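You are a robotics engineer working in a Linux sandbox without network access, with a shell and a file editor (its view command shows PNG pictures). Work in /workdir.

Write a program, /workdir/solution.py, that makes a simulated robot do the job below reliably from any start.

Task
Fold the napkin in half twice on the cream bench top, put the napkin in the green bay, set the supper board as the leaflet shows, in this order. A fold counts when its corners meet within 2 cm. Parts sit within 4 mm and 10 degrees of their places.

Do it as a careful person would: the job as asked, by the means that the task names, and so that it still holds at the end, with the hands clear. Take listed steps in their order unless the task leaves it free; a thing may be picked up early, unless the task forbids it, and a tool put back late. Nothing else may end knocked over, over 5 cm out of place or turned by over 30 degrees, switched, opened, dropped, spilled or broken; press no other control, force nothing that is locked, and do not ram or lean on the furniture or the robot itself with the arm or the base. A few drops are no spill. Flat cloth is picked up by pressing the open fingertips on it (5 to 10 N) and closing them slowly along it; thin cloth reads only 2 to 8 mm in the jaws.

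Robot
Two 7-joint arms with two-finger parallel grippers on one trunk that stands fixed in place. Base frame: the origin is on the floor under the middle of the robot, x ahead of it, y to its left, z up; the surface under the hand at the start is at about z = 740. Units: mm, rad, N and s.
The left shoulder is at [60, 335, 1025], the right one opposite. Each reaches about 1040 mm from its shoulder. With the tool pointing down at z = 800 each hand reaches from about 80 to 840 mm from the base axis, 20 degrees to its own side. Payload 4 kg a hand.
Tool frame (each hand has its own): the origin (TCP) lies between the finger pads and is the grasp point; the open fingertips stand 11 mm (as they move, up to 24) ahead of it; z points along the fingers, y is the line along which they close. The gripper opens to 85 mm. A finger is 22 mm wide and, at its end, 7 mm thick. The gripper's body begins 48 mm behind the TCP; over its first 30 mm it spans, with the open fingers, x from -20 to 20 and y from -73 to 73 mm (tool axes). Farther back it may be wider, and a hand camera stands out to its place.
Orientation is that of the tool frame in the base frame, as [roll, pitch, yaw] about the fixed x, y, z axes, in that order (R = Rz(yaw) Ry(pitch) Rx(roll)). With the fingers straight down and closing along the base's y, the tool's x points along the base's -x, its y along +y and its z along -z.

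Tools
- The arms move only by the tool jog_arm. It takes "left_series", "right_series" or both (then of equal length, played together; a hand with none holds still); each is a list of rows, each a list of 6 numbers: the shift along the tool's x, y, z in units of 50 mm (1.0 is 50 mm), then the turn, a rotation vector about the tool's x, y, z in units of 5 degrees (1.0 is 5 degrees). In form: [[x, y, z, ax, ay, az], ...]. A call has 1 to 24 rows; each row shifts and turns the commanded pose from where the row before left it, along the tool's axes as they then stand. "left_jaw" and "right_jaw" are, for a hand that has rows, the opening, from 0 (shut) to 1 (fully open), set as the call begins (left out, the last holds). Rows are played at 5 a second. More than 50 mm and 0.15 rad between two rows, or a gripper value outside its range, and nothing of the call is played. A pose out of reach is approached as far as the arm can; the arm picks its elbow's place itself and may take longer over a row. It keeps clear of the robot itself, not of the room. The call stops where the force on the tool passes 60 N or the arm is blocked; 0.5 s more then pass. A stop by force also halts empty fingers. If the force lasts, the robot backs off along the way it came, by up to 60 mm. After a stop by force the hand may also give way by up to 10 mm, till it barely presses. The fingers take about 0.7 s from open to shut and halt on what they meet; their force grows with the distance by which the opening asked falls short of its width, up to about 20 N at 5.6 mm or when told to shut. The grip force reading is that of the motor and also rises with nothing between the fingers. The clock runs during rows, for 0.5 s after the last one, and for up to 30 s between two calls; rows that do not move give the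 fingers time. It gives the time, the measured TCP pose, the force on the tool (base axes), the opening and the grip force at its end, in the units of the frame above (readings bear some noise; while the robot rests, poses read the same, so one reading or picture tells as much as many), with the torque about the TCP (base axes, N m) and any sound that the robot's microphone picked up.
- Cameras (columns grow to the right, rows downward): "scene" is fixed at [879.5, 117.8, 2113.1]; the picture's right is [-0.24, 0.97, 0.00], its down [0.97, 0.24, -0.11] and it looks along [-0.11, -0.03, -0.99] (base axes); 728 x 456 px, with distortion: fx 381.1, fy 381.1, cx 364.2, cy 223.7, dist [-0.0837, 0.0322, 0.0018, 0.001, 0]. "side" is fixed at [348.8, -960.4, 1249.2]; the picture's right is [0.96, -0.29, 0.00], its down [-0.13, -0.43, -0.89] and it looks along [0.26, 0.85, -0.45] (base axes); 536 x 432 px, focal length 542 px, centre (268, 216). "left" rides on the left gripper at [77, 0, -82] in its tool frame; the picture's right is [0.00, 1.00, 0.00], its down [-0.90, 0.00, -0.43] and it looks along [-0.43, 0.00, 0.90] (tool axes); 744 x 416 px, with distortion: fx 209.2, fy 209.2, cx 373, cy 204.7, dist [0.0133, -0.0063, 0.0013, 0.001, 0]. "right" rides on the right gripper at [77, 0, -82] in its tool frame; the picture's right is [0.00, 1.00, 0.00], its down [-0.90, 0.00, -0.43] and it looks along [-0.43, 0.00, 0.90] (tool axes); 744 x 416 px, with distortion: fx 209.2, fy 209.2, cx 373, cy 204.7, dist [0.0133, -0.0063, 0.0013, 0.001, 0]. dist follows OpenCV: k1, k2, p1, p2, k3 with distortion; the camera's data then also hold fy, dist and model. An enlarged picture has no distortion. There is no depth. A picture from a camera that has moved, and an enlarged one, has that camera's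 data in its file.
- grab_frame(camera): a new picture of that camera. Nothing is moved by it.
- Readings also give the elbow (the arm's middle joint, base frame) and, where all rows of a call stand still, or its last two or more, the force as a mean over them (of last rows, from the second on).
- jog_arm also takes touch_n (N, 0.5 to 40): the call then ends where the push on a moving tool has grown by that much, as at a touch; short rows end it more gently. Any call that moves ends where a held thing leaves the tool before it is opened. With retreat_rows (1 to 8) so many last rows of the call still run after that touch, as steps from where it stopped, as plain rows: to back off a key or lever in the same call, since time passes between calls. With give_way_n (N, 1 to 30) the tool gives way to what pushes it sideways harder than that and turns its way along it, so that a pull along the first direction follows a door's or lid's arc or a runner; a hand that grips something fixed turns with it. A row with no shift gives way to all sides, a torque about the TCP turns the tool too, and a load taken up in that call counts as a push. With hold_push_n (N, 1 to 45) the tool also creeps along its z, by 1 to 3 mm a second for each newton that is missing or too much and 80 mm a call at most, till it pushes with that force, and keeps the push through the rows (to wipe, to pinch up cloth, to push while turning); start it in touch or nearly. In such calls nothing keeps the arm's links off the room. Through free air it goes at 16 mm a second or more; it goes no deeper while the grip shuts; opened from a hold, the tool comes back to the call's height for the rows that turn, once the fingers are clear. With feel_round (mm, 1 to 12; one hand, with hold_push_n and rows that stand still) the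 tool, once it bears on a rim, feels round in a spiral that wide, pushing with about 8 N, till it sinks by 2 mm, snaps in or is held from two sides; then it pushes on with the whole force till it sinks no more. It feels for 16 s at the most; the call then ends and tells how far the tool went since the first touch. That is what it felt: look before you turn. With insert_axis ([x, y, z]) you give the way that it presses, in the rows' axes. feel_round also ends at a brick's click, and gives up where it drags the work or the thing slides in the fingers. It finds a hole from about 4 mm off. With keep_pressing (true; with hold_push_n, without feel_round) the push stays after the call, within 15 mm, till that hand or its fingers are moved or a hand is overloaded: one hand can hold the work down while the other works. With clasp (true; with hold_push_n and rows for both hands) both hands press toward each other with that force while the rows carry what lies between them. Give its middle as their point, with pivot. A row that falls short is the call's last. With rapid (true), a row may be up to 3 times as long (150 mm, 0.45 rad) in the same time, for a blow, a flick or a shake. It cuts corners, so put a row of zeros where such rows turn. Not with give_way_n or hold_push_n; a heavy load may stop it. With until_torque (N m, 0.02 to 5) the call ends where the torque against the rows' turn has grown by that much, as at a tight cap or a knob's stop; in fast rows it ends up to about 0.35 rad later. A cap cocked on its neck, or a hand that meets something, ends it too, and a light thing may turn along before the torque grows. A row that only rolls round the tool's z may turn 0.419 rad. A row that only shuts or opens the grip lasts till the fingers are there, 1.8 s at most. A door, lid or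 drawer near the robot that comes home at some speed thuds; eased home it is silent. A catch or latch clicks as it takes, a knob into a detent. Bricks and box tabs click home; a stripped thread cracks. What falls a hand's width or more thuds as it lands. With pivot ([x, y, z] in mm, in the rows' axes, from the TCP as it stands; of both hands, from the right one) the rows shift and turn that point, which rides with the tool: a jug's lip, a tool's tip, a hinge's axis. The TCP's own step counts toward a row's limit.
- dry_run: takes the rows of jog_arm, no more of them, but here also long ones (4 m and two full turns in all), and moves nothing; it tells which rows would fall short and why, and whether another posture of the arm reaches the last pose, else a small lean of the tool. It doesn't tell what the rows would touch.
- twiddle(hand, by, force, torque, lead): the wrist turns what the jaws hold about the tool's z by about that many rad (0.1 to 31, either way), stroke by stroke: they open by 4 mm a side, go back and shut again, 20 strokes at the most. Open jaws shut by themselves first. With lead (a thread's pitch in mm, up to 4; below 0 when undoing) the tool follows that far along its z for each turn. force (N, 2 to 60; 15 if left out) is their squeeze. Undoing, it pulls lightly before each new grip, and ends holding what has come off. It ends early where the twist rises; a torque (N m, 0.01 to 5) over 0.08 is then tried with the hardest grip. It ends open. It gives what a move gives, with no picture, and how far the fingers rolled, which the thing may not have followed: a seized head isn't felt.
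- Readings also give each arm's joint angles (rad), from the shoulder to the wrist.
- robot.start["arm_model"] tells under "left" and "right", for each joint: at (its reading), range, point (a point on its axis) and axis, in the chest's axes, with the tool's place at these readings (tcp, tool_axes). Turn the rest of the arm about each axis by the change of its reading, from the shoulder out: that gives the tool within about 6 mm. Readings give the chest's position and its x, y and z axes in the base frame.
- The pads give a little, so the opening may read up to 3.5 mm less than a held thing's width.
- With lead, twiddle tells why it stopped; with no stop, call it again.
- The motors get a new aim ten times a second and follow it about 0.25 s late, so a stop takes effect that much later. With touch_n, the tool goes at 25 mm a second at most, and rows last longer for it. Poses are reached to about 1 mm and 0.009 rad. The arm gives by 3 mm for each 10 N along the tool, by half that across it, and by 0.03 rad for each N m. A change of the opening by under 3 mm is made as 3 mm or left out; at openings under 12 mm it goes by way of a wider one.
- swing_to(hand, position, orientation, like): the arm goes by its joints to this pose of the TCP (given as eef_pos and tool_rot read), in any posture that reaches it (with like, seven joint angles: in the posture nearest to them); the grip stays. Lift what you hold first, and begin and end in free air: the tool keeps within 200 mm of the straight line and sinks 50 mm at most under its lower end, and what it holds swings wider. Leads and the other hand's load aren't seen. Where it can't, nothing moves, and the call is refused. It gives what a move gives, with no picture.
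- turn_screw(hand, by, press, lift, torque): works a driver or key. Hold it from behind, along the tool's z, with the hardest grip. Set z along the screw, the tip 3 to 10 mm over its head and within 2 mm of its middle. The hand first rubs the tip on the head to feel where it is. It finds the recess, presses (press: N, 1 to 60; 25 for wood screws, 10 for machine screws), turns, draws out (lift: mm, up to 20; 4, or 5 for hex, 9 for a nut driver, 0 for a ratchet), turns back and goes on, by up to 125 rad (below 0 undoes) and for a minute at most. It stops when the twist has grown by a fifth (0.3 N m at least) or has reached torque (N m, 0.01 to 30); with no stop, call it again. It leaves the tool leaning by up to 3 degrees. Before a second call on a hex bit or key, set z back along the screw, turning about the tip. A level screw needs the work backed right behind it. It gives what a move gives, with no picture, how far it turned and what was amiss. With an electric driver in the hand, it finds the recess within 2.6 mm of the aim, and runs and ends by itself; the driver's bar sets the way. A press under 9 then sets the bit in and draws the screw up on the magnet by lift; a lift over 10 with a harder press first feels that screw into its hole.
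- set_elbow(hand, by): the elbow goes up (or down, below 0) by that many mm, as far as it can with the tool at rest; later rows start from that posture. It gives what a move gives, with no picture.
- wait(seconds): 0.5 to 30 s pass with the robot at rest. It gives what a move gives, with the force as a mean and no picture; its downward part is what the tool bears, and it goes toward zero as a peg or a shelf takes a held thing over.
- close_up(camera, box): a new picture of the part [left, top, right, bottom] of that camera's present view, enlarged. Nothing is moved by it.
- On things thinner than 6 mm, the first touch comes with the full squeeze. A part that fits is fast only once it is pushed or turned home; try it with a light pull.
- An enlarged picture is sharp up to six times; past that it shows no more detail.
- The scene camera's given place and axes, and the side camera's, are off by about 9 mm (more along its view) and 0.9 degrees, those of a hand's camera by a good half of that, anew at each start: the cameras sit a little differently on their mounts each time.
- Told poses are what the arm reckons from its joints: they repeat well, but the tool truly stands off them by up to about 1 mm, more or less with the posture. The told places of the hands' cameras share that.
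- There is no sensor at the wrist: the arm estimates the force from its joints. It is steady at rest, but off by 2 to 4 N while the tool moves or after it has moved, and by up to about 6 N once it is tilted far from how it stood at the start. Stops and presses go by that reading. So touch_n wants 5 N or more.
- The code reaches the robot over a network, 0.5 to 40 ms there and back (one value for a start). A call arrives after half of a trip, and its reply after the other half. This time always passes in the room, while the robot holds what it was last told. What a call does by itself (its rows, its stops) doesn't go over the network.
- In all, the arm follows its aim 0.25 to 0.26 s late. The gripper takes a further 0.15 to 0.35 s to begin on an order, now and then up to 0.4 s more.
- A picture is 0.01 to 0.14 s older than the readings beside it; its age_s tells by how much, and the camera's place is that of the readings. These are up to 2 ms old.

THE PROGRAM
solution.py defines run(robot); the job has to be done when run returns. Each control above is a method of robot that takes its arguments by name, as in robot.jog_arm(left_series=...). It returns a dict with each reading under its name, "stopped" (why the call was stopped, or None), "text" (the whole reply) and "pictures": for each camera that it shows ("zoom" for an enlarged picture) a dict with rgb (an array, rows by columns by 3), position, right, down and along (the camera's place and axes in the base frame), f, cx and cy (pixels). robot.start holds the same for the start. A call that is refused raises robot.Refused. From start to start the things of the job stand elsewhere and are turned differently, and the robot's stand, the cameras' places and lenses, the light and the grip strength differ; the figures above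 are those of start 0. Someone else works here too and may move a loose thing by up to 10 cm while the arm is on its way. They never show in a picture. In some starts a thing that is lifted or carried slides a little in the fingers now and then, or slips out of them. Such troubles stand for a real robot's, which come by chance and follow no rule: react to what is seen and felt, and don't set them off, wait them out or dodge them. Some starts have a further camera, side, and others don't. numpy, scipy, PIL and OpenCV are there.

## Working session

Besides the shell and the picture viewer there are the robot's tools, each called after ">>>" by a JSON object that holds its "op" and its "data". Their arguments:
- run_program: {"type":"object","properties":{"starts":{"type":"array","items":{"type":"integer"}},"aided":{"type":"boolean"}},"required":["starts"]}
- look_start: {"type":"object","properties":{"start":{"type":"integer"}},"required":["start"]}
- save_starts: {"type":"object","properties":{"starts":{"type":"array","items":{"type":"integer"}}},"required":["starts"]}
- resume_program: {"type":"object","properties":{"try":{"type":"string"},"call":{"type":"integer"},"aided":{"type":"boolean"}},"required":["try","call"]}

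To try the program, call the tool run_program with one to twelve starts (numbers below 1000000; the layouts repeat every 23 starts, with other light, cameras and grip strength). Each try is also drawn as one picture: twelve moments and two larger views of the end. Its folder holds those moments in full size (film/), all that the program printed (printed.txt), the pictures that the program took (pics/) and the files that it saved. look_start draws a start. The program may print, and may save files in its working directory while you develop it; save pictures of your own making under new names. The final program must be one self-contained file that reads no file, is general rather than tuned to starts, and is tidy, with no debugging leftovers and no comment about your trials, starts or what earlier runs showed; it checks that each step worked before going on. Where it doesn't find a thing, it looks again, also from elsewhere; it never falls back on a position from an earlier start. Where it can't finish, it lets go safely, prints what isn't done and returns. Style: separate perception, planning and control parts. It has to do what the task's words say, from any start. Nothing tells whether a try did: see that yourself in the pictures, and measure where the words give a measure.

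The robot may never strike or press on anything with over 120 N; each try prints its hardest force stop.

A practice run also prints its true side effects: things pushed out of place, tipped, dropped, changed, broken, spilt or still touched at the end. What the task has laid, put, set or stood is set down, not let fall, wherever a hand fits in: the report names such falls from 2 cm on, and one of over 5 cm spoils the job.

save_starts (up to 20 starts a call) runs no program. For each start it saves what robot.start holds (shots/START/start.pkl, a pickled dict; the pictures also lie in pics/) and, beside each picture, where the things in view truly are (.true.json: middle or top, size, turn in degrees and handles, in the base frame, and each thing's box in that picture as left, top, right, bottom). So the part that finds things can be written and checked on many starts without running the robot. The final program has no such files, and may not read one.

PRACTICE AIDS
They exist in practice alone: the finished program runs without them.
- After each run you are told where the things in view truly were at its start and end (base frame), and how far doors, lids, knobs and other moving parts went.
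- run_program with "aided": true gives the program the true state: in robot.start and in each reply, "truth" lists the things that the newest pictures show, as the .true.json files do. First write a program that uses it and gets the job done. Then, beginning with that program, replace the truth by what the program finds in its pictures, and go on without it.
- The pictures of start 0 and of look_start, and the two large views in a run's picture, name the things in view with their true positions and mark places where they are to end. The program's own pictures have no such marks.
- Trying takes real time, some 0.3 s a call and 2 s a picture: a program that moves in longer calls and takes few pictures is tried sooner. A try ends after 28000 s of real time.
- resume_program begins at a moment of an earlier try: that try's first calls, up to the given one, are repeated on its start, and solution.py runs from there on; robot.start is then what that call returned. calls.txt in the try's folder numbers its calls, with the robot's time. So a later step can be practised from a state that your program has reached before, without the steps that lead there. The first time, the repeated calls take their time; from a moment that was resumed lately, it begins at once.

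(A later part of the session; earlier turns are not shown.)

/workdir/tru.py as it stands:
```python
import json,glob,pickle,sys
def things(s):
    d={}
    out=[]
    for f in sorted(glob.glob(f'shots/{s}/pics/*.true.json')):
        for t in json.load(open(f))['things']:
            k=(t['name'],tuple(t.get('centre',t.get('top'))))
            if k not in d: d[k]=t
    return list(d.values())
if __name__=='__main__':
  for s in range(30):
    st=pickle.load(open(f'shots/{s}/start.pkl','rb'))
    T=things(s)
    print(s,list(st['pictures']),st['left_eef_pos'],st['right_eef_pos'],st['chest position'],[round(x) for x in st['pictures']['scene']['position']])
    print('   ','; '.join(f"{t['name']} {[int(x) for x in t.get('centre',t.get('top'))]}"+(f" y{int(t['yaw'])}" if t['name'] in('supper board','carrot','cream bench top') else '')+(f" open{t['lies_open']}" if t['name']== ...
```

View /workdir/v/l0.png

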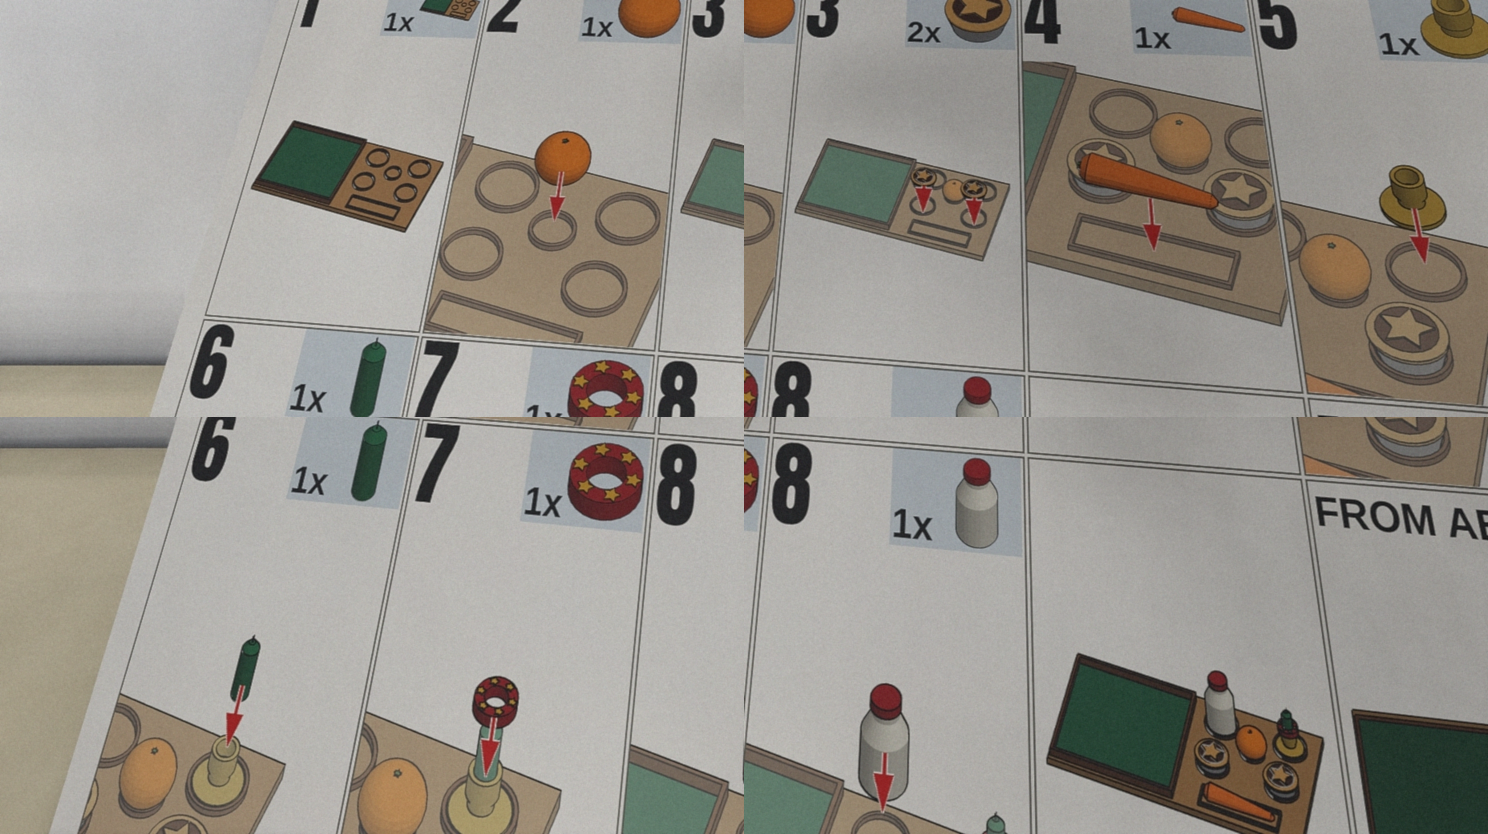

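View /workdir/runs/004_start0/pics/003_right.png

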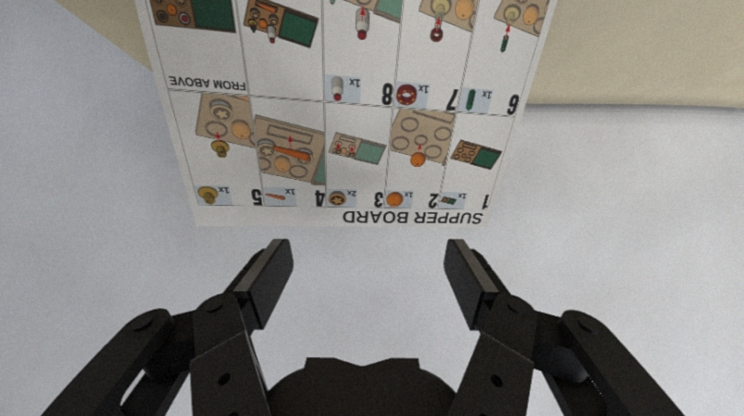

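```bash
cd /workdir; cat > solution.py <<'E'
import numpy as np, time, cv2
from scipy.spatial.transform import Rotation as Rot
def proj(pic,P):
    d=np.array(P)-pic['position']
    z=d@pic['along']; return np.array([pic['cx']+pic['f']*(d@pic['right'])/z, pic['cy']+pic['f']*(d@pic['down'])/z])
def run(robot):
    s=robot.start
    T={t['name']:t for t in s['truth']}
    b=T['cream bench top']; yaw=np.radians(b['yaw']+90)
    Rz=Rot.from_rotvec([0,0,yaw]).as_matrix()
    c=np.array(b['top'])
    W=lambda p: c+Rz@np.array(p)
    R0=Rot.from_euler('xyz',[np.pi,0,np.pi]).as_matrix()
    R=Rz@Rot.from_rotvec([0,-0.55,0]).as_matrix()@R0
    hand='right' if yaw<0.3 else 'left'
    r=robot.swing_to(hand=hand,position=list(W([-20,-250,230])),orientation=list(Rot.from_matrix(R).as_euler('xyz')))
    r=robot.jog_arm(**{hand+'_series':[[0,0,0,0,0,0]]})
    r=robot.grab_frame(camera=hand); 
    T={t['name']:t for t in r['truth']}
    L=T['leaflet']; y=np.radians(L['yaw']); u=np.array([np.cos(y),np.sin(y),0]); v=np.array([-np.sin(y),np.cos(y),0])
    P=np.array(L['centre'])+u*130-v*50+[0,0,-75]
    q=proj(r['pictures'][hand],P)
    r=robot.close_up(camera=hand,box=[int(q[0]-62),int(q[1]-35),int(q[0]+62),int(q[1]+35)])
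E
```

```text
(no output)
```

>>> {"op": "run_program", "data": {"starts": [0,10,15,16,2,7], "aided": true}}

```text
start 0: the program ran to its end; ended at 3 s after 4 calls; force stops 0; side effects: none; picture: runs/005_start0/film.png
truly, at the start (base frame, mm): napkin middle [689.0, 391.0, 754.0], its own corners [[719.0, 417.0, 740.0], [767.0, 352.0, 741.0], [667.0, 270.0, 744.0], [620.0, 516.0, 741.0]], 35% lying open; cream bench top top [840.0, 130.0, 740.0], turned -90.0 degrees; green bay top [730.0, 60.0, 752.0], turned -90.0 degrees; milk bottle middle [681.0, -400.0, 786.0], turned -165.0 degrees; candle holder middle [556.0, 103.0, 757.0], turned 154.0 degrees; clementine middle [570.0, 15.0, 760.0], turned -110.0 degrees; mince pie middle [563.0, -109.0, 751.0], turned -1.0 degrees; mince pie middle [565.0, -211.0, 751.0], turned -168.0 degrees; candle middle [641.0, -319.0, 766.0], turned 61.0 degrees; candle ring middle [579.0, 197.0, 744.0], turned -71.0 degrees; carrot middle [768.0, -303.0, 749.0], turned 20.0 degrees; candle rest middle [555.0, -290.0, 748.0], turned -90.0 degrees; supper board middle [730.0, -40.0, 753.0], turned -90.0 degrees
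truly, at the end (base frame, mm): napkin middle [689.0, 391.0, 754.0], its own corners [[719.0, 417.0, 740.0], [767.0, 352.0, 741.0], [667.0, 270.0, 744.0], [620.0, 516.0, 741.0]], 35% lying open; cream bench top top [840.0, 130.0, 740.0], turned -90.0 degrees; green bay top [730.0, 60.0, 752.0], turned -90.0 degrees; milk bottle middle [681.0, -400.0, 786.0], turned -165.0 degrees; candle holder middle [556.0, 103.0, 757.0], turned 154.0 degrees; clementine middle [570.0, 15.0, 760.0], turned -110.0 degrees; mince pie middle [563.0, -109.0, 751.0], turned -1.0 degrees; mince pie middle [565.0, -211.0, 751.0], turned -168.0 degrees; candle middle [641.0, -319.0, 766.0], turned 61.0 degrees; candle ring middle [579.0, 197.0, 744.0], turned -71.0 degrees; carrot middle [768.0, -303.0, 749.0], turned 20.0 degrees; leaflet middle [1025.0, -108.0, 873.0], turned -98.0 degrees; supper board middle [730.0, -40.0, 753.0], turned -90.0 degrees; candle rest middle [555.0, -290.0, 748.0], turned -90.0 degrees

start 10: the program ran to its end; ended at 3 s after 4 calls; force stops 0; side effects: none; picture: runs/005_start10/film.png
truly, at the start (base frame, mm): napkin middle [674.0, 239.0, 755.0], its own corners [[711.0, 274.0, 741.0], [757.0, 208.0, 752.0], [683.0, 139.0, 741.0], [564.0, 319.0, 741.0]], 35% lying open; cream bench top top [840.0, 30.0, 740.0], turned -90.0 degrees; green bay top [762.0, -252.0, 752.0], turned 93.0 degrees; milk bottle middle [644.0, -483.0, 786.0], turned -134.0 degrees; candle holder middle [562.0, -15.0, 757.0], turned -120.0 degrees; clementine middle [575.0, -113.0, 760.0], turned -84.0 degrees; mince pie middle [586.0, -213.0, 751.0], turned -72.0 degrees; mince pie middle [574.0, -307.0, 751.0], turned -66.0 degrees; candle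 middle [839.0, -455.0, 766.0], turned 6.0 degrees; candle ring middle [534.0, 66.0, 744.0], turned 114.0 degrees; carrot middle [667.0, -416.0, 749.0], turned -1.0 degrees; candle rest middle [555.0, -390.0, 748.0], turned -90.0 degrees
truly, at the end (base frame, mm): napkin middle [674.0, 239.0, 755.0], its own corners [[711.0, 274.0, 741.0], [757.0, 208.0, 752.0], [683.0, 139.0, 741.0], [564.0, 319.0, 741.0]], 35% lying open; cream bench top top [840.0, 30.0, 740.0], turned -90.0 degrees; green bay top [762.0, -252.0, 752.0], turned 93.0 degrees; milk bottle middle [644.0, -483.0, 786.0], turned -134.0 degrees; candle holder middle [562.0, -15.0, 757.0], turned -120.0 degrees; clementine middle [575.0, -113.0, 760.0], turned -84.0 degrees; mince pie middle [586.0, -213.0, 751.0], turned -72.0 degrees; mince pie middle [574.0, -307.0, 751.0], turned -66.0 degrees; candle middle [839.0, -455.0, 766.0], turned 6.0 degrees; candle ring middle [534.0, 66.0, 744.0], turned 114.0 degrees; carrot middle [667.0, -416.0, 749.0], turned -1.0 degrees; supper board middle [756.0, -152.0, 753.0], turned 93.0 degrees; leaflet middle [1036.0, -187.0, 873.0], turned -92.0 degrees; candle rest middle [555.0, -390.0, 748.0], turned -90.0 degrees

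start 15: the program ran to its end; ended at 3 s after 4 calls; force stops 0; side effects: none; picture: runs/005_start15/film.png
truly, at the start (base frame, mm): napkin middle [678.0, 380.0, 755.0], its own corners [[689.0, 426.0, 741.0], [766.0, 390.0, 741.0], [739.0, 265.0, 741.0], [550.0, 437.0, 741.0]], 35% lying open; cream bench top top [840.0, 130.0, 740.0], turned -90.0 degrees; green bay top [739.0, -119.0, 752.0], turned 85.0 degrees; milk bottle middle [865.0, -383.0, 786.0], turned -39.0 degrees; candle holder middle [581.0, 87.0, 757.0], turned -80.0 degrees; clementine middle [540.0, -89.0, 760.0], turned -168.0 degrees; mince pie middle [696.0, -371.0, 751.0], turned 137.0 degrees; mince pie middle [575.0, -176.0, 751.0], turned -79.0 degrees; candle middle [511.0, -29.0, 766.0], turned -147.0 degrees; candle ring middle [562.0, 232.0, 744.0], turned -71.0 degrees; carrot middle [727.0, -264.0, 749.0], turned 0.0 degrees; candle rest middle [555.0, -290.0, 748.0], turned -90.0 degrees; supper board middle [748.0, -19.0, 753.0], turned 85.0 degrees
truly, at the end (base frame, mm): napkin middle [678.0, 380.0, 755.0], its own corners [[689.0, 426.0, 741.0], [766.0, 390.0, 741.0], [739.0, 265.0, 741.0], [550.0, 437.0, 741.0]], 35% lying open; cream bench top top [840.0, 130.0, 740.0], turned -90.0 degrees; green bay top [739.0, -119.0, 752.0], turned 85.0 degrees; milk bottle middle [865.0, -383.0, 786.0], turned -39.0 degrees; candle holder middle [581.0, 87.0, 757.0], turned -80.0 degrees; clementine middle [540.0, -89.0, 760.0], turned -168.0 degrees; mince pie middle [696.0, -371.0, 751.0], turned 137.0 degrees; mince pie middle [575.0, -176.0, 751.0], turned -79.0 degrees; candle middle [511.0, -29.0, 766.0], turned -147.0 degrees; candle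 ring middle [562.0, 232.0, 744.0], turned -71.0 degrees; carrot middle [727.0, -264.0, 749.0], turned 0.0 degrees; leaflet middle [991.0, -79.0, 873.0], turned -89.0 degrees; supper board middle [748.0, -19.0, 753.0], turned 85.0 degrees; candle rest middle [555.0, -290.0, 748.0], turned -90.0 degrees

start 16: the program ran to its end; ended at 3 s after 4 calls; force stops 0; side effects: none; picture: runs/005_start16/film.png
truly, at the start (base frame, mm): napkin middle [653.0, 305.0, 755.0], its own corners [[686.0, 340.0, 740.0], [725.0, 260.0, 745.0], [661.0, 202.0, 741.0], [544.0, 399.0, 741.0]], 34% lying open; cream bench top top [840.0, 30.0, 740.0], turned -90.0 degrees; green bay top [730.0, -40.0, 752.0], turned -90.0 degrees; milk bottle middle [809.0, -423.0, 786.0], turned -115.0 degrees; candle holder middle [572.0, 5.0, 757.0], turned 126.0 degrees; clementine middle [555.0, -91.0, 760.0], turned -69.0 degrees; mince pie middle [566.0, -188.0, 751.0], turned 15.0 degrees; mince pie middle [564.0, -297.0, 751.0], turned -47.0 degrees; candle middle [573.0, -398.0, 766.0], turned 118.0 degrees; candle ring middle [577.0, 83.0, 744.0], turned 88.0 degrees; carrot middle [697.0, -406.0, 749.0], turned 31.0 degrees; candle rest middle [597.0, -418.0, 748.0], turned -116.0 degrees; supper board middle [730.0, -140.0, 753.0], turned -90.0 degrees
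truly, at the end (base frame, mm): napkin middle [653.0, 305.0, 755.0], its own corners [[686.0, 340.0, 740.0], [725.0, 260.0, 745.0], [661.0, 202.0, 741.0], [544.0, 399.0, 741.0]], 34% lying open; cream bench top top [840.0, 30.0, 740.0], turned -90.0 degrees; green bay top [730.0, -40.0, 752.0], turned -90.0 degrees; milk bottle middle [809.0, -423.0, 786.0], turned -115.0 degrees; candle holder middle [572.0, 5.0, 757.0], turned 126.0 degrees; clementine middle [555.0, -91.0, 760.0], turned -69.0 degrees; mince pie middle [566.0, -188.0, 751.0], turned 15.0 degrees; mince pie middle [564.0, -297.0, 751.0], turned -47.0 degrees; candle middle [573.0, -398.0, 766.0], turned 118.0 degrees; candle ring middle [577.0, 83.0, 744.0], turned 88.0 degrees; carrot middle [697.0, -406.0, 749.0], turned 31.0 degrees; leaflet middle [978.0, -113.0, 873.0], turned -96.0 degrees; supper board middle [730.0, -140.0, 753.0], turned -90.0 degrees; candle rest middle [597.0, -418.0, 748.0], turned -116.0 degrees

start 2: the program ran to its end; ended at 3 s after 4 calls; force stops 0; side effects: none; picture: runs/005_start2/film.png
truly, at the start (base frame, mm): napkin middle [653.0, 288.0, 755.0], its own corners [[676.0, 315.0, 741.0], [737.0, 261.0, 741.0], [672.0, 187.0, 741.0], [540.0, 365.0, 741.0]], 32% lying open; cream bench top top [840.0, 30.0, 740.0], turned -90.0 degrees; green bay top [730.0, -40.0, 752.0], turned -90.0 degrees; milk bottle middle [766.0, -468.0, 786.0], turned -176.0 degrees; candle holder middle [545.0, -58.0, 757.0], turned -55.0 degrees; clementine middle [576.0, 104.0, 760.0], turned 109.0 degrees; mince pie middle [565.0, -148.0, 751.0], turned -52.0 degrees; mince pie middle [569.0, -241.0, 751.0], turned -81.0 degrees; candle middle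 [594.0, -491.0, 766.0], turned 140.0 degrees; candle ring middle [688.0, 112.0, 744.0], turned -69.0 degrees; carrot middle [694.0, -386.0, 749.0], turned -1.0 degrees; candle rest middle [555.0, -390.0, 748.0], turned -90.0 degrees; supper board middle [730.0, -140.0, 753.0], turned -90.0 degrees
truly, at the end (base frame, mm): napkin middle [653.0, 288.0, 755.0], its own corners [[676.0, 315.0, 741.0], [737.0, 261.0, 741.0], [672.0, 187.0, 741.0], [540.0, 365.0, 741.0]], 32% lying open; cream bench top top [840.0, 30.0, 740.0], turned -90.0 degrees; green bay top [730.0, -40.0, 752.0], turned -90.0 degrees; milk bottle middle [766.0, -468.0, 786.0], turned -176.0 degrees; candle holder middle [545.0, -58.0, 757.0], turned -55.0 degrees; clementine middle [576.0, 104.0, 760.0], turned 109.0 degrees; mince pie middle [565.0, -148.0, 751.0], turned -52.0 degrees; mince pie middle [569.0, -241.0, 751.0], turned -81.0 degrees; candle middle [594.0, -491.0, 766.0], turned 140.0 degrees; candle ring middle [688.0, 112.0, 744.0], turned -69.0 degrees; carrot middle [694.0, -386.0, 749.0], turned -1.0 degrees; supper board middle [730.0, -140.0, 753.0], turned -90.0 degrees; leaflet middle [1009.0, -105.0, 873.0], turned -102.0 degrees; candle rest middle [555.0, -390.0, 748.0], turned -90.0 degrees

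start 7: the program ran to its end; ended at 3 s after 4 calls; force stops 0; side effects: none; picture: runs/005_start7/film.png
truly, at the start (base frame, mm): napkin middle [649.0, 192.0, 755.0], its own corners [[659.0, 237.0, 741.0], [735.0, 202.0, 746.0], [721.0, 75.0, 745.0], [511.0, 228.0, 741.0]], 37% lying open; cream bench top top [840.0, -70.0, 740.0], turned -90.0 degrees; green bay top [730.0, -140.0, 752.0], turned -90.0 degrees; milk bottle middle [568.0, -401.0, 786.0], turned -45.0 degrees; candle holder middle [524.0, -99.0, 757.0], turned -80.0 degrees; clementine middle [558.0, -193.0, 760.0], turned 37.0 degrees; mince pie middle [568.0, -293.0, 751.0], turned -105.0 degrees; mince pie middle [590.0, -588.0, 751.0], turned 111.0 degrees; candle middle [855.0, -500.0, 766.0], turned 33.0 degrees; candle ring middle [570.0, -35.0, 744.0], turned -85.0 degrees; carrot middle [712.0, -516.0, 749.0], turned -10.0 degrees; candle rest middle [555.0, -490.0, 748.0], turned -90.0 degrees; supper board middle [730.0, -240.0, 753.0], turned -90.0 degrees
truly, at the end (base frame, mm): napkin middle [649.0, 192.0, 755.0], its own corners [[659.0, 237.0, 741.0], [735.0, 202.0, 746.0], [721.0, 75.0, 745.0], [511.0, 228.0, 741.0]], 37% lying open; cream bench top top [840.0, -70.0, 740.0], turned -90.0 degrees; green bay top [730.0, -140.0, 752.0], turned -90.0 degrees; milk bottle middle [568.0, -401.0, 786.0], turned -45.0 degrees; candle holder middle [524.0, -99.0, 757.0], turned -80.0 degrees; clementine middle [558.0, -193.0, 760.0], turned 37.0 degrees; mince pie middle [568.0, -293.0, 751.0], turned -105.0 degrees; mince pie middle [590.0, -588.0, 751.0], turned 111.0 degrees; candle middle [855.0, -500.0, 766.0], turned 33.0 degrees; candle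 ring middle [570.0, -35.0, 744.0], turned -85.0 degrees; carrot middle [712.0, -516.0, 749.0], turned -10.0 degrees; supper board middle [730.0, -240.0, 753.0], turned -90.0 degrees; leaflet middle [1026.0, -203.0, 873.0], turned -89.0 degrees; candle rest middle [555.0, -490.0, 748.0], turned -90.0 degrees
```

```bash
cd /workdir; python3 -c "
import cv2, numpy as np
ims=[cv2.imread(f'runs/005_start{s}/pics/004_zoom.png')[::-1,::-1] for s in (0,10,15,16,2,7)]
h=min(i.shape[0] for i in ims); ims=[i[:h] for i in ims]
cv2.imwrite('v/l.png',np.vstack([np.hstack(ims[i:i+2]) for i in (0,2,4)]))
"
```

```text
(no output)
```

View /workdir/v/l.png

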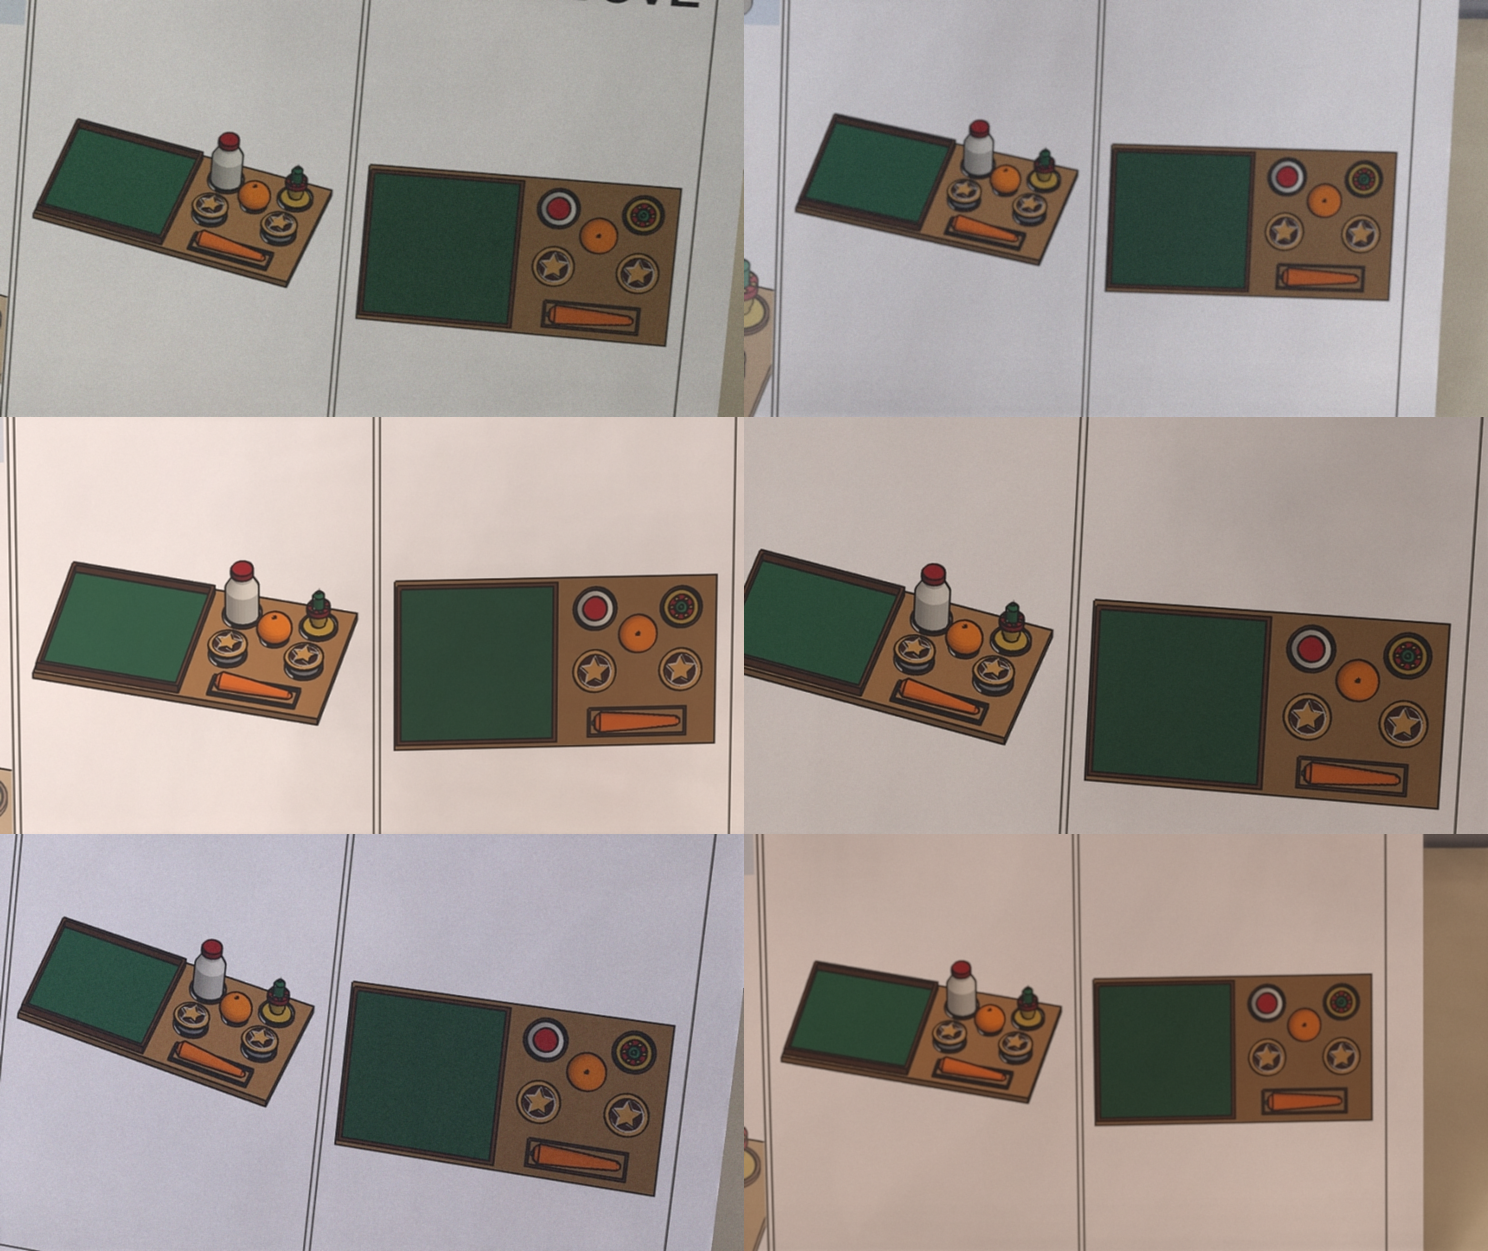

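```bash
cd /workdir
cat > geo.py <<'E'
import numpy as np, cv2, json, pickle
def load(path):
    j=json.load(open(path.replace('.png','.json')))
    p={k:(np.array(v) if isinstance(v,list) else v) for k,v in j.items()}
    p['rgb']=cv2.imread(path)[:,:,::-1].copy(); return p
def project(pic,P):
    d=np.asarray(P,float)-pic['position']
    z=d@pic['along']; x=d@pic['right']/z; y=d@pic['down']/z
    if 'dist' in pic:
        k1,k2,p1,p2,k3=pic['dist']; r=x*x+y*y; g=1+r*(k1+r*(k2+r*k3))
        x,y=x*g+2*p1*x*y+p2*(r+2*x*x), y*g+p1*(r+2*y*y)+2*p2*x*y
    return np.stack([pic['cx']+pic['f']*x, pic['cy']+pic.get('fy',pic['f'])*y],-1)
def ortho(pic,c,yaw,w,h,res,z):
    # picture up = +x' (away from robot), left = +y'
    u=np.array([np.cos(yaw),np.sin(yaw)]); v=np.array([-np.sin(yaw),np.cos(yaw)])
    a=(np.arange(int(h/res))-h/res/2+.5)*-res; b=(np.arange(int(w/res))-w/res/2+.5)*-res
    P=np.array(c[:2])+a[:,None,None]*u+b[None,:,None]*v
    P=np.dstack([P,np.full(P.shape[:2],z)])
    q=project(pic,P).astype(np.float32)
    im=cv2.remap(np.ascontiguousarray(pic['rgb']),q[...,0],q[...,1],cv2.INTER_CUBIC)
    f=lambda p:(int(round(w/res/2-.5-(np.array(p[:2])-c[:2])@v/res)),int(round(h/res/2-.5-(np.array(p[:2])-c[:2])@u/res)))
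    return im,f
E
python3 -c "
from geo import *; from tru import things
ims=[]
for s in range(23):
    T={t['name']:t for t in things(s)}
    st=pickle.load(open(f'shots/{s}/start.pkl','rb'))
    n=T['napkin']; b=T['cream bench top']; yaw=np.radians(b['yaw']+90)
    im,f=ortho(st['pictures']['scene'],np.array(n['centre']),yaw,360,360,1.45,745)
    im=im[:,:,::-1].copy()
    R=np.array([[np.cos(yaw),np.sin(yaw)],[-np.sin(yaw),np.cos(yaw)]])
    print(s,'ctr',(R@(np.array(n['centre'])-b['top'])[:2]).round(),[list((R@(np.array(c)-b['top'])[:2]).round().astype(int).tolist())+[int(c[2]-740)] for c in n['own_corners']],n['top_z']-740)
    for i,c in enumerate(n['own_corners']):
        cv2.circle(im,f(c),3,(255,0,0),-1); cv2.putText(im,str(i),f(c),0,.5,(255,255,0),1)
    cv2.putText(im,str(s),(5,20),0,.7,(0,0,0),2); ims.append(im)
ims.append(ims[0]*0)
cv2.imwrite('v/n.png',np.vstack([np.hstack(ims[i:i+6]) for i in range(0,24,6)]))
"
```

```text
0 ctr [-151.  261.] [[-121, 287, 0], [-73, 222, 1], [-173, 140, 4], [-220, 386, 1]] 47.0
1 ctr [-144.  270.] [[-104, 306, 1], [-64, 227, 10], [-129, 138, 2], [-244, 364, 1]] 48.0
2 ctr [-187.  258.] [[-164, 285, 1], [-103, 231, 1], [-168, 157, 1], [-300, 335, 1]] 49.0
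3 ctr [-198.  258.] [[-178, 296, 1], [-111, 255, 1], [-176, 171, 1], [-327, 322, 1]] 52.0
4 ctr [-181.  306.] [[-157, 313, 1], [-99, 250, 1], [-219, 155, 1], [-269, 425, 1]] 51.0
5 ctr [-107.  252.] [[-72, 288, 1], [-31, 214, 1], [-88, 139, 1], [-218, 341, 2]] 47.0
6 ctr [-186.  254.] [[-174, 293, 1], [-104, 270, 8], [-120, 147, 2], [-307, 305, 1]] 50.0
7 ctr [-191.  262.] [[-181, 307, 1], [-105, 272, 6], [-119, 145, 5], [-329, 298, 1]] 52.0
8 ctr [-180.  273.] [[-151, 313, 1], [-95, 247, 3], [-171, 178, 1], [-297, 350, 1]] 53.0
9 ctr [-148.  263.] [[-122, 304, 1], [-64, 242, 12], [-128, 196, 1], [-262, 344, 1]] 51.0
10 ctr [-166.  209.] [[-129, 244, 1], [-83, 178, 12], [-157, 109, 1], [-276, 289, 1]] 48.0
11 ctr [-146.  246.] [[-116, 285, 1], [-61, 225, 5], [-122, 122, 3], [-241, 334, 1]] 48.0
12 ctr [-179.  283.] [[-141, 303, 1], [-119, 229, 5], [-179, 171, 1], [-262, 385, 1]] 56.0
13 ctr [-178.  199.] [[-152, 231, 1], [-96, 204, 15], [-154, 91, 1], [-285, 290, 1]] 48.0
14 ctr [-146.  221.] [[-120, 256, 1], [-66, 193, 7], [-124, 111, 1], [-249, 306, 1]] 53.0
15 ctr [-162.  250.] [[-151, 296, 1], [-74, 260, 1], [-101, 135, 1], [-290, 307, 1]] 52.0
16 ctr [-187.  275.] [[-154, 310, 0], [-115, 230, 5], [-179, 172, 1], [-296, 369, 1]] 49.0
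17 ctr [-196.  280.] [[-170, 308, 1], [-115, 248, 7], [-176, 171, 1], [-293, 379, 1]] 58.0
18 ctr [-158.  298.] [[-126, 346, 1], [-86, 261, 3], [-147, 224, 1], [-254, 406, 1]] 50.0
19 ctr [-185.  267.] [[-145, 284, 1], [-128, 209, 4], [-198, 153, 1], [-260, 387, 3]] 51.0
20 ctr [-115.  263.] [[-94, 288, 1], [-39, 237, 1], [-78, 185, 1], [-240, 332, 1]] 52.0
21 ctr [-145.  207.] [[-118, 236, 1], [-65, 181, 5], [-129, 106, 1], [-234, 303, 1]] 46.0
22 ctr [-161.  249.] [[-147, 286, 1], [-81, 234, 1], [-111, 153, 1], [-277, 319, 1]] 48.0
```

View /workdir/v/n.png

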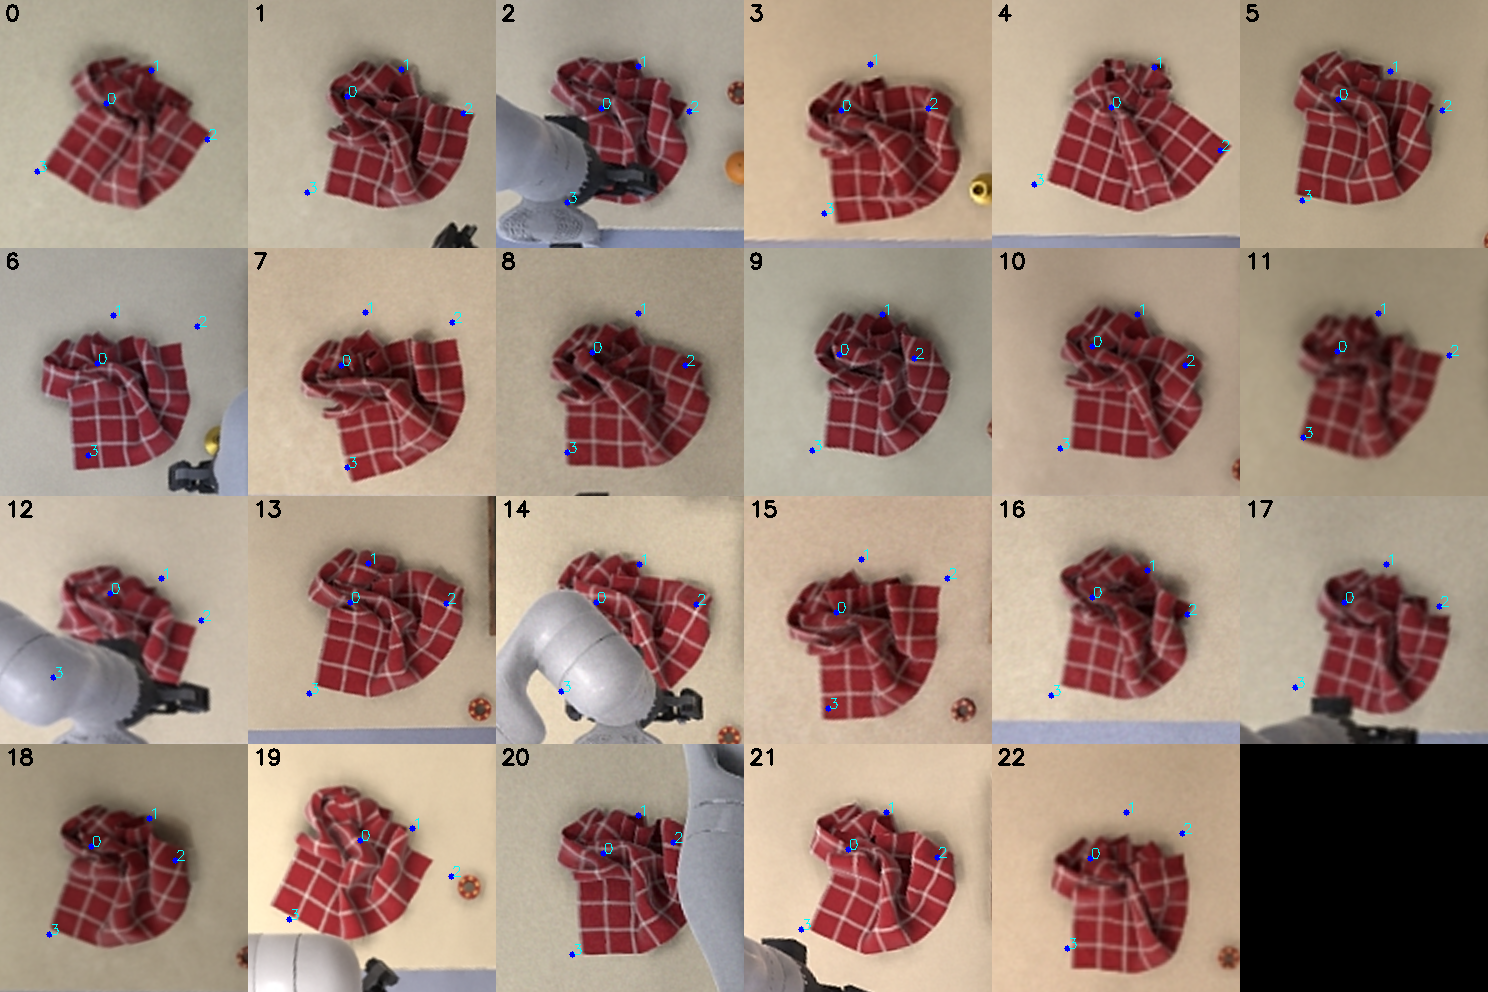

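```bash
cd /workdir
cat > lib0.py <<'E'
import numpy as np, time, cv2, json
from scipy.spatial.transform import Rotation as Rot
np.set_printoptions(precision=1,suppress=True,linewidth=200)
DOWN=np.diag([-1.,1,-1])
def rot(v): return Rot.from_rotvec(v).as_matrix()
def tool(yaw=0,tilt=0):
    "yaw: heading of the camera's view; tilt>0: fingers lean toward the heading"
    return rot([0,0,yaw])@rot([0,-tilt,0])@DOWN
def project(pic,P):
    d=np.asarray(P,float)-pic['position']
    z=d@pic['along']; x=d@pic['right']/z; y=d@pic['down']/z
    if 'dist' in pic:
        k1,k2,p1,p2,k3=pic['dist']; r=x*x+y*y; g=1+r*(k1+r*(k2+r*k3))
        x,y=x*g+2*p1*x*y+p2*(r+2*x*x), y*g+p1*(r+2*y*y)+2*p2*x*y
    return np.stack([pic['cx']+pic['f']*x, pic['cy']+pic.get('fy',pic['f'])*y],-1)
class Rig:
    def __init__(s,robot):
        s.robot=robot; s.r=robot.start; s.cams=dict(robot.start['pictures']); s.truth={}; s.note(robot.start)
    def note(s,r):
        if 'left_eef_pos' in r: s.r=r
        for t in r.get('truth') or []: s.truth[t['name']]=t
        return r
    def pose(s,h): return np.array(s.r[h+'_eef_pos']),Rot.from_euler('xyz',s.r[h+'_tool_rot']).as_matrix()
    def rows(s,h,way,step=40,turn=0.12):
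        p,R=s.pose(h); rows=[]
        for q,Q in way:
            q=p if q is None else np.array(q,float); Q=R if Q is None else Q
            w=Rot.from_matrix(R.T@Q).as_rotvec()
            n=int(max(1,np.ceil(np.linalg.norm(q-p)/step),np.ceil(np.linalg.norm(w)/turn)))
            d=(q-p)/n
            for i in range(n):
                rows.append(list(R.T@d/50)+list(w/n/np.radians(5))); R=R@rot(w/n)
            p=q
        return [[float(x) for x in r] for r in rows]
    def jog(s,h,rows,jaw=None,**kw):
        for i in range(0,len(rows),24):
            a={h+'_series':rows[i:i+24]}
            if jaw is not None: a[h+'_jaw']=float(jaw)
            r=s.note(s.robot.jog_arm(**a,**kw))
            if r['stopped']: break
        return r
    def move(s,h,way,step=40,turn=.12,jaw=None,**kw): return s.jog(h,s.rows(h,way,step,turn),jaw,**kw)
    def say(s,h,tag=''):
        r=s.r; print(tag,'t',r['time'],np.array(r[h+'_eef_pos']),'F',np.array(r[h+'_ft_force']),'w',r[h+'_width'],'g',r[h+'_grasp_force'],r['stopped'] or '')
    def zoom(s,cam,P,size):
        pic=s.cams[cam]; q=project(pic,P); k=pic['f']*size/2/((np.array(P)-pic['position'])@pic['along'])
        H,W=pic['rgb'].shape[:2]
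        r=s.note(s.robot.close_up(camera=cam,box=[int(max(0,q[0]-k)),int(max(0,q[1]-k)),int(min(W,q[0]+k)),int(min(H,q[1]+k))])); return r['pictures']['zoom']
    def grab(s,cam):
        r=s.note(s.robot.grab_frame(camera=cam)); s.cams[cam]=r['pictures'][cam]; return s.cams[cam]
    def nap(s):
        n=s.truth['napkin']; print('   nap',[[int(x) for x in c] for c in n['own_corners']],{k:v for k,v in n.items() if k not in('own_corners','corners','name')}); return np.array(n['own_corners'])
STILL=[[0.]*6]
E
cat > exp.py <<'E'
def run(robot):
    g=Rig(robot); h='left'; t0=time.time()
    C=g.nap()
    R=tool(0)
    g.move(h,[([560,560,800],R)])
    for jaw in (1,.75,.5,.3,.15,0):
        g.move(h,[([560,560,772],R)],jaw=jaw); g.jog(h,STILL*3); g.say(h,'pre')
        g.move(h,[([560,560,745],R)],step=3,touch_n=5); g.say(h,f'touch {jaw}')
        g.jog(h,STILL*3); g.say(h,'rest')
    print('real',time.time()-t0)
    d=np.array([.1,-1,0]); d/=np.linalg.norm(d)
    R=tool(np.arctan2(d[1],d[0]))
    P=C[3]+d*30
    g.move(h,[([560,560,830],None),([P[0],P[1],830],R),([P[0],P[1],772],R)],jaw=.45)
    g.grab(h)
    r=g.move(h,[([P[0],P[1],745],R)],step=3,touch_n=5); g.say(h,'touch')
    r=g.jog(h,STILL*5,hold_push_n=7); g.say(h,'push'); 
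    r=g.jog(h,STILL*8,jaw=0,hold_push_n=7); g.say(h,'shut'); print(r['text'])
    g.grab(h)
    g.move(h,[([P[0],P[1],830],R)],step=15); g.say(h,'lift')
    g.grab(h); g.zoom('side',[P[0],P[1]-60,800],350); g.nap()
    g.move(h,[([640,420,1000],R)],step=25); g.say(h,'lift')
    g.zoom('side',[640,420,880],450); g.nap()
    g.move(h,[([640,420,1230],R)],step=25); g.say(h,'lift')
    g.zoom('side',[640,420,980],600); g.nap()
    print('real',time.time()-t0)
E
echo 'cat lib0.py exp.py > solution.py' > mk.sh; sh mk.sh
```

```text
(no output)
```

>>> {"op": "run_program", "data": {"starts": [0], "aided": true}}

```text
start 0: the program ran to its end; ended at 50 s after 39 calls; force stops 0; side effects: none; picture: runs/006_start0/film.png
truly, at the start (base frame, mm): napkin middle [689.0, 391.0, 754.0], its own corners [[719.0, 417.0, 740.0], [767.0, 352.0, 741.0], [667.0, 270.0, 744.0], [620.0, 516.0, 741.0]], 35% lying open; cream bench top top [840.0, 130.0, 740.0], turned -90.0 degrees; green bay top [730.0, 60.0, 752.0], turned -90.0 degrees; milk bottle middle [681.0, -400.0, 786.0], turned -165.0 degrees; candle holder middle [556.0, 103.0, 757.0], turned 154.0 degrees; clementine middle [570.0, 15.0, 760.0], turned -110.0 degrees; mince pie middle [563.0, -109.0, 751.0], turned -1.0 degrees; mince pie middle [565.0, -211.0, 751.0], turned -168.0 degrees; candle middle [641.0, -319.0, 766.0], turned 61.0 degrees; candle ring middle [579.0, 197.0, 744.0], turned -71.0 degrees; carrot middle [768.0, -303.0, 749.0], turned 20.0 degrees; candle rest middle [555.0, -290.0, 748.0], turned -90.0 degrees; supper board middle [730.0, -40.0, 753.0], turned -90.0 degrees
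truly, at the end (base frame, mm): napkin middle [689.0, 391.0, 754.0], its own corners [[719.0, 417.0, 740.0], [767.0, 352.0, 741.0], [667.0, 270.0, 744.0], [620.0, 516.0, 741.0]], 35% lying open; cream bench top top [840.0, 130.0, 740.0], turned -90.0 degrees; green bay top [730.0, 60.0, 752.0], turned -90.0 degrees; milk bottle middle [681.0, -400.0, 786.0], turned -165.0 degrees; candle holder middle [556.0, 103.0, 757.0], turned 154.0 degrees; clementine middle [570.0, 15.0, 760.0], turned -110.0 degrees; mince pie middle [563.0, -109.0, 751.0], turned -1.0 degrees; mince pie middle [565.0, -211.0, 751.0], turned -168.0 degrees; candle middle [641.0, -319.0, 766.0], turned 61.0 degrees; candle ring middle [579.0, 197.0, 744.0], turned -71.0 degrees; carrot middle [768.0, -303.0, 749.0], turned 20.0 degrees; candle rest middle [555.0, -290.0, 748.0], turned -90.0 degrees; supper board middle [730.0, -40.0, 753.0], turned -90.0 degrees
ool got
rest t 23.4 [560.  559.9 763.9] F [-1.1 -0.9  1.4] w 25.3 g 0.1 
pre t 25.7 [559.6 559.5 771.8] F [-0.8  1.   0.8] w 12.4 g 0.1 
touch 0.15 t 27.2 [560.  559.6 764.2] F [-1.3  1.4  0.3] w 12.4 g 0.4 stopped in row 5 (left hand): the force on the tool changed by as much as was asked; the commanded pose now lies on the row's line, as far along as the tool got
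rest t 28.4 [559.9 559.9 764.2] F [-1.2  1.9 -0.3] w 12.4 g 0.1 
pre t 30.7 [560.2 560.1 771.4] F [-0.9  2.2 -0.3] w 0.0 g 15.1 
touch 0 t 32.3 [559.8 560.2 763.7] F [-0.2  0.5  0. ] w 0.0 g 14.4 stopped in row 5 (left hand): the force on the tool changed by as much as was asked; the commanded pose now lies on the row's line, as far along as the tool got
rest t 33.4 [559.7 560.3 763.7] F [-0.5  0.6 -0.4] w 0.0 g 14.5 
real 23.306447744369507
touch t 44.0 [563.2 550.6 808.7] F [-0.8  1.   0.7] w 38.0 g 0.1 
push t 45.5 [562.  550.  796.6] F [-2.4  0.6  0. ] w 38.0 g 0.0 
shut t 48.2 [562.  550.3 773.5] F [-2.   1.8  1.3] w 0.0 g 16.3 
time: 48.2
left_eef_pos: [562.0, 550.3, 773.5]
left_tool_rot: [-3.14, -0.009, 2.773]
left_ft_force: [-2.0, 1.8, 1.3]
left_mean force: [-1.69, 0.73, 0.17]
left_wrist_torque: [-0.57, -0.54, 0.07]
left_width: 0.0
left_grasp_force: 16.3
left_joint angles: [-0.96, 1.628, -1.806, 1.428, 1.66, 1.805, 3.06]
left_elbow: [289.9, 681.9, 1007.1]
right_eef_pos: [512.3, -181.9, 1007.8]
right_tool_rot: [3.14, 0.002, 3.142]
right_ft_force: [-1.8, 1.1, 0.4]
right_mean force: [-1.83, 1.07, 0.39]
right_wrist_torque: [-0.15, -0.27, 0.08]
right_width: 85.1
right_grasp_force: 0.1
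right_joint angles: [-0.183, 0.559, -0.834, 1.415, 0.414, 1.347, 2.475]
right_elbow: [274.0, -377.0, 1384.1]
left joints allow a turn about the tool's z of: [0.0, -6.109]
chest position: [-0.0, -0.2, 1024.9]
chest axes: [[1.0, 0.0, 0.0], [0.0, 1.0, 0.0], [0.0, 0.0, 1.0]]
lift t 49.0 [562.6 549.5 773.6] F [-2.1  0.1  0.7] w 0.0 g 16.0 
   nap [[719, 417, 740], [767, 352, 741], [667, 270, 744], [620, 516, 741]] {'centre': [689.0, 391.0, 754.0], 'top_z': 787.0, 'lies_open': 0.35}
lift t 49.7 [562.6 549.6 773.8] F [-1.9  0.   0.6] w 0.0 g 15.9 
   nap [[719, 417, 740], [767, 352, 741], [667, 270, 744], [620, 516, 741]] {'centre': [689.0, 391.0, 754.0], 'top_z': 787.0, 'lies_open': 0.35}
lift t 50.5 [562.6 545.  784.6] F [-0.6  0.4  0.9] w 0.0 g 16.2 
   nap [[719, 417, 740], [767, 352, 741], [667, 270, 744], [620, 516, 741]] {'centre': [689.0, 391.0, 754.0], 'top_z': 787.0, 'lies_open': 0.35}
real 41.14151930809021
```

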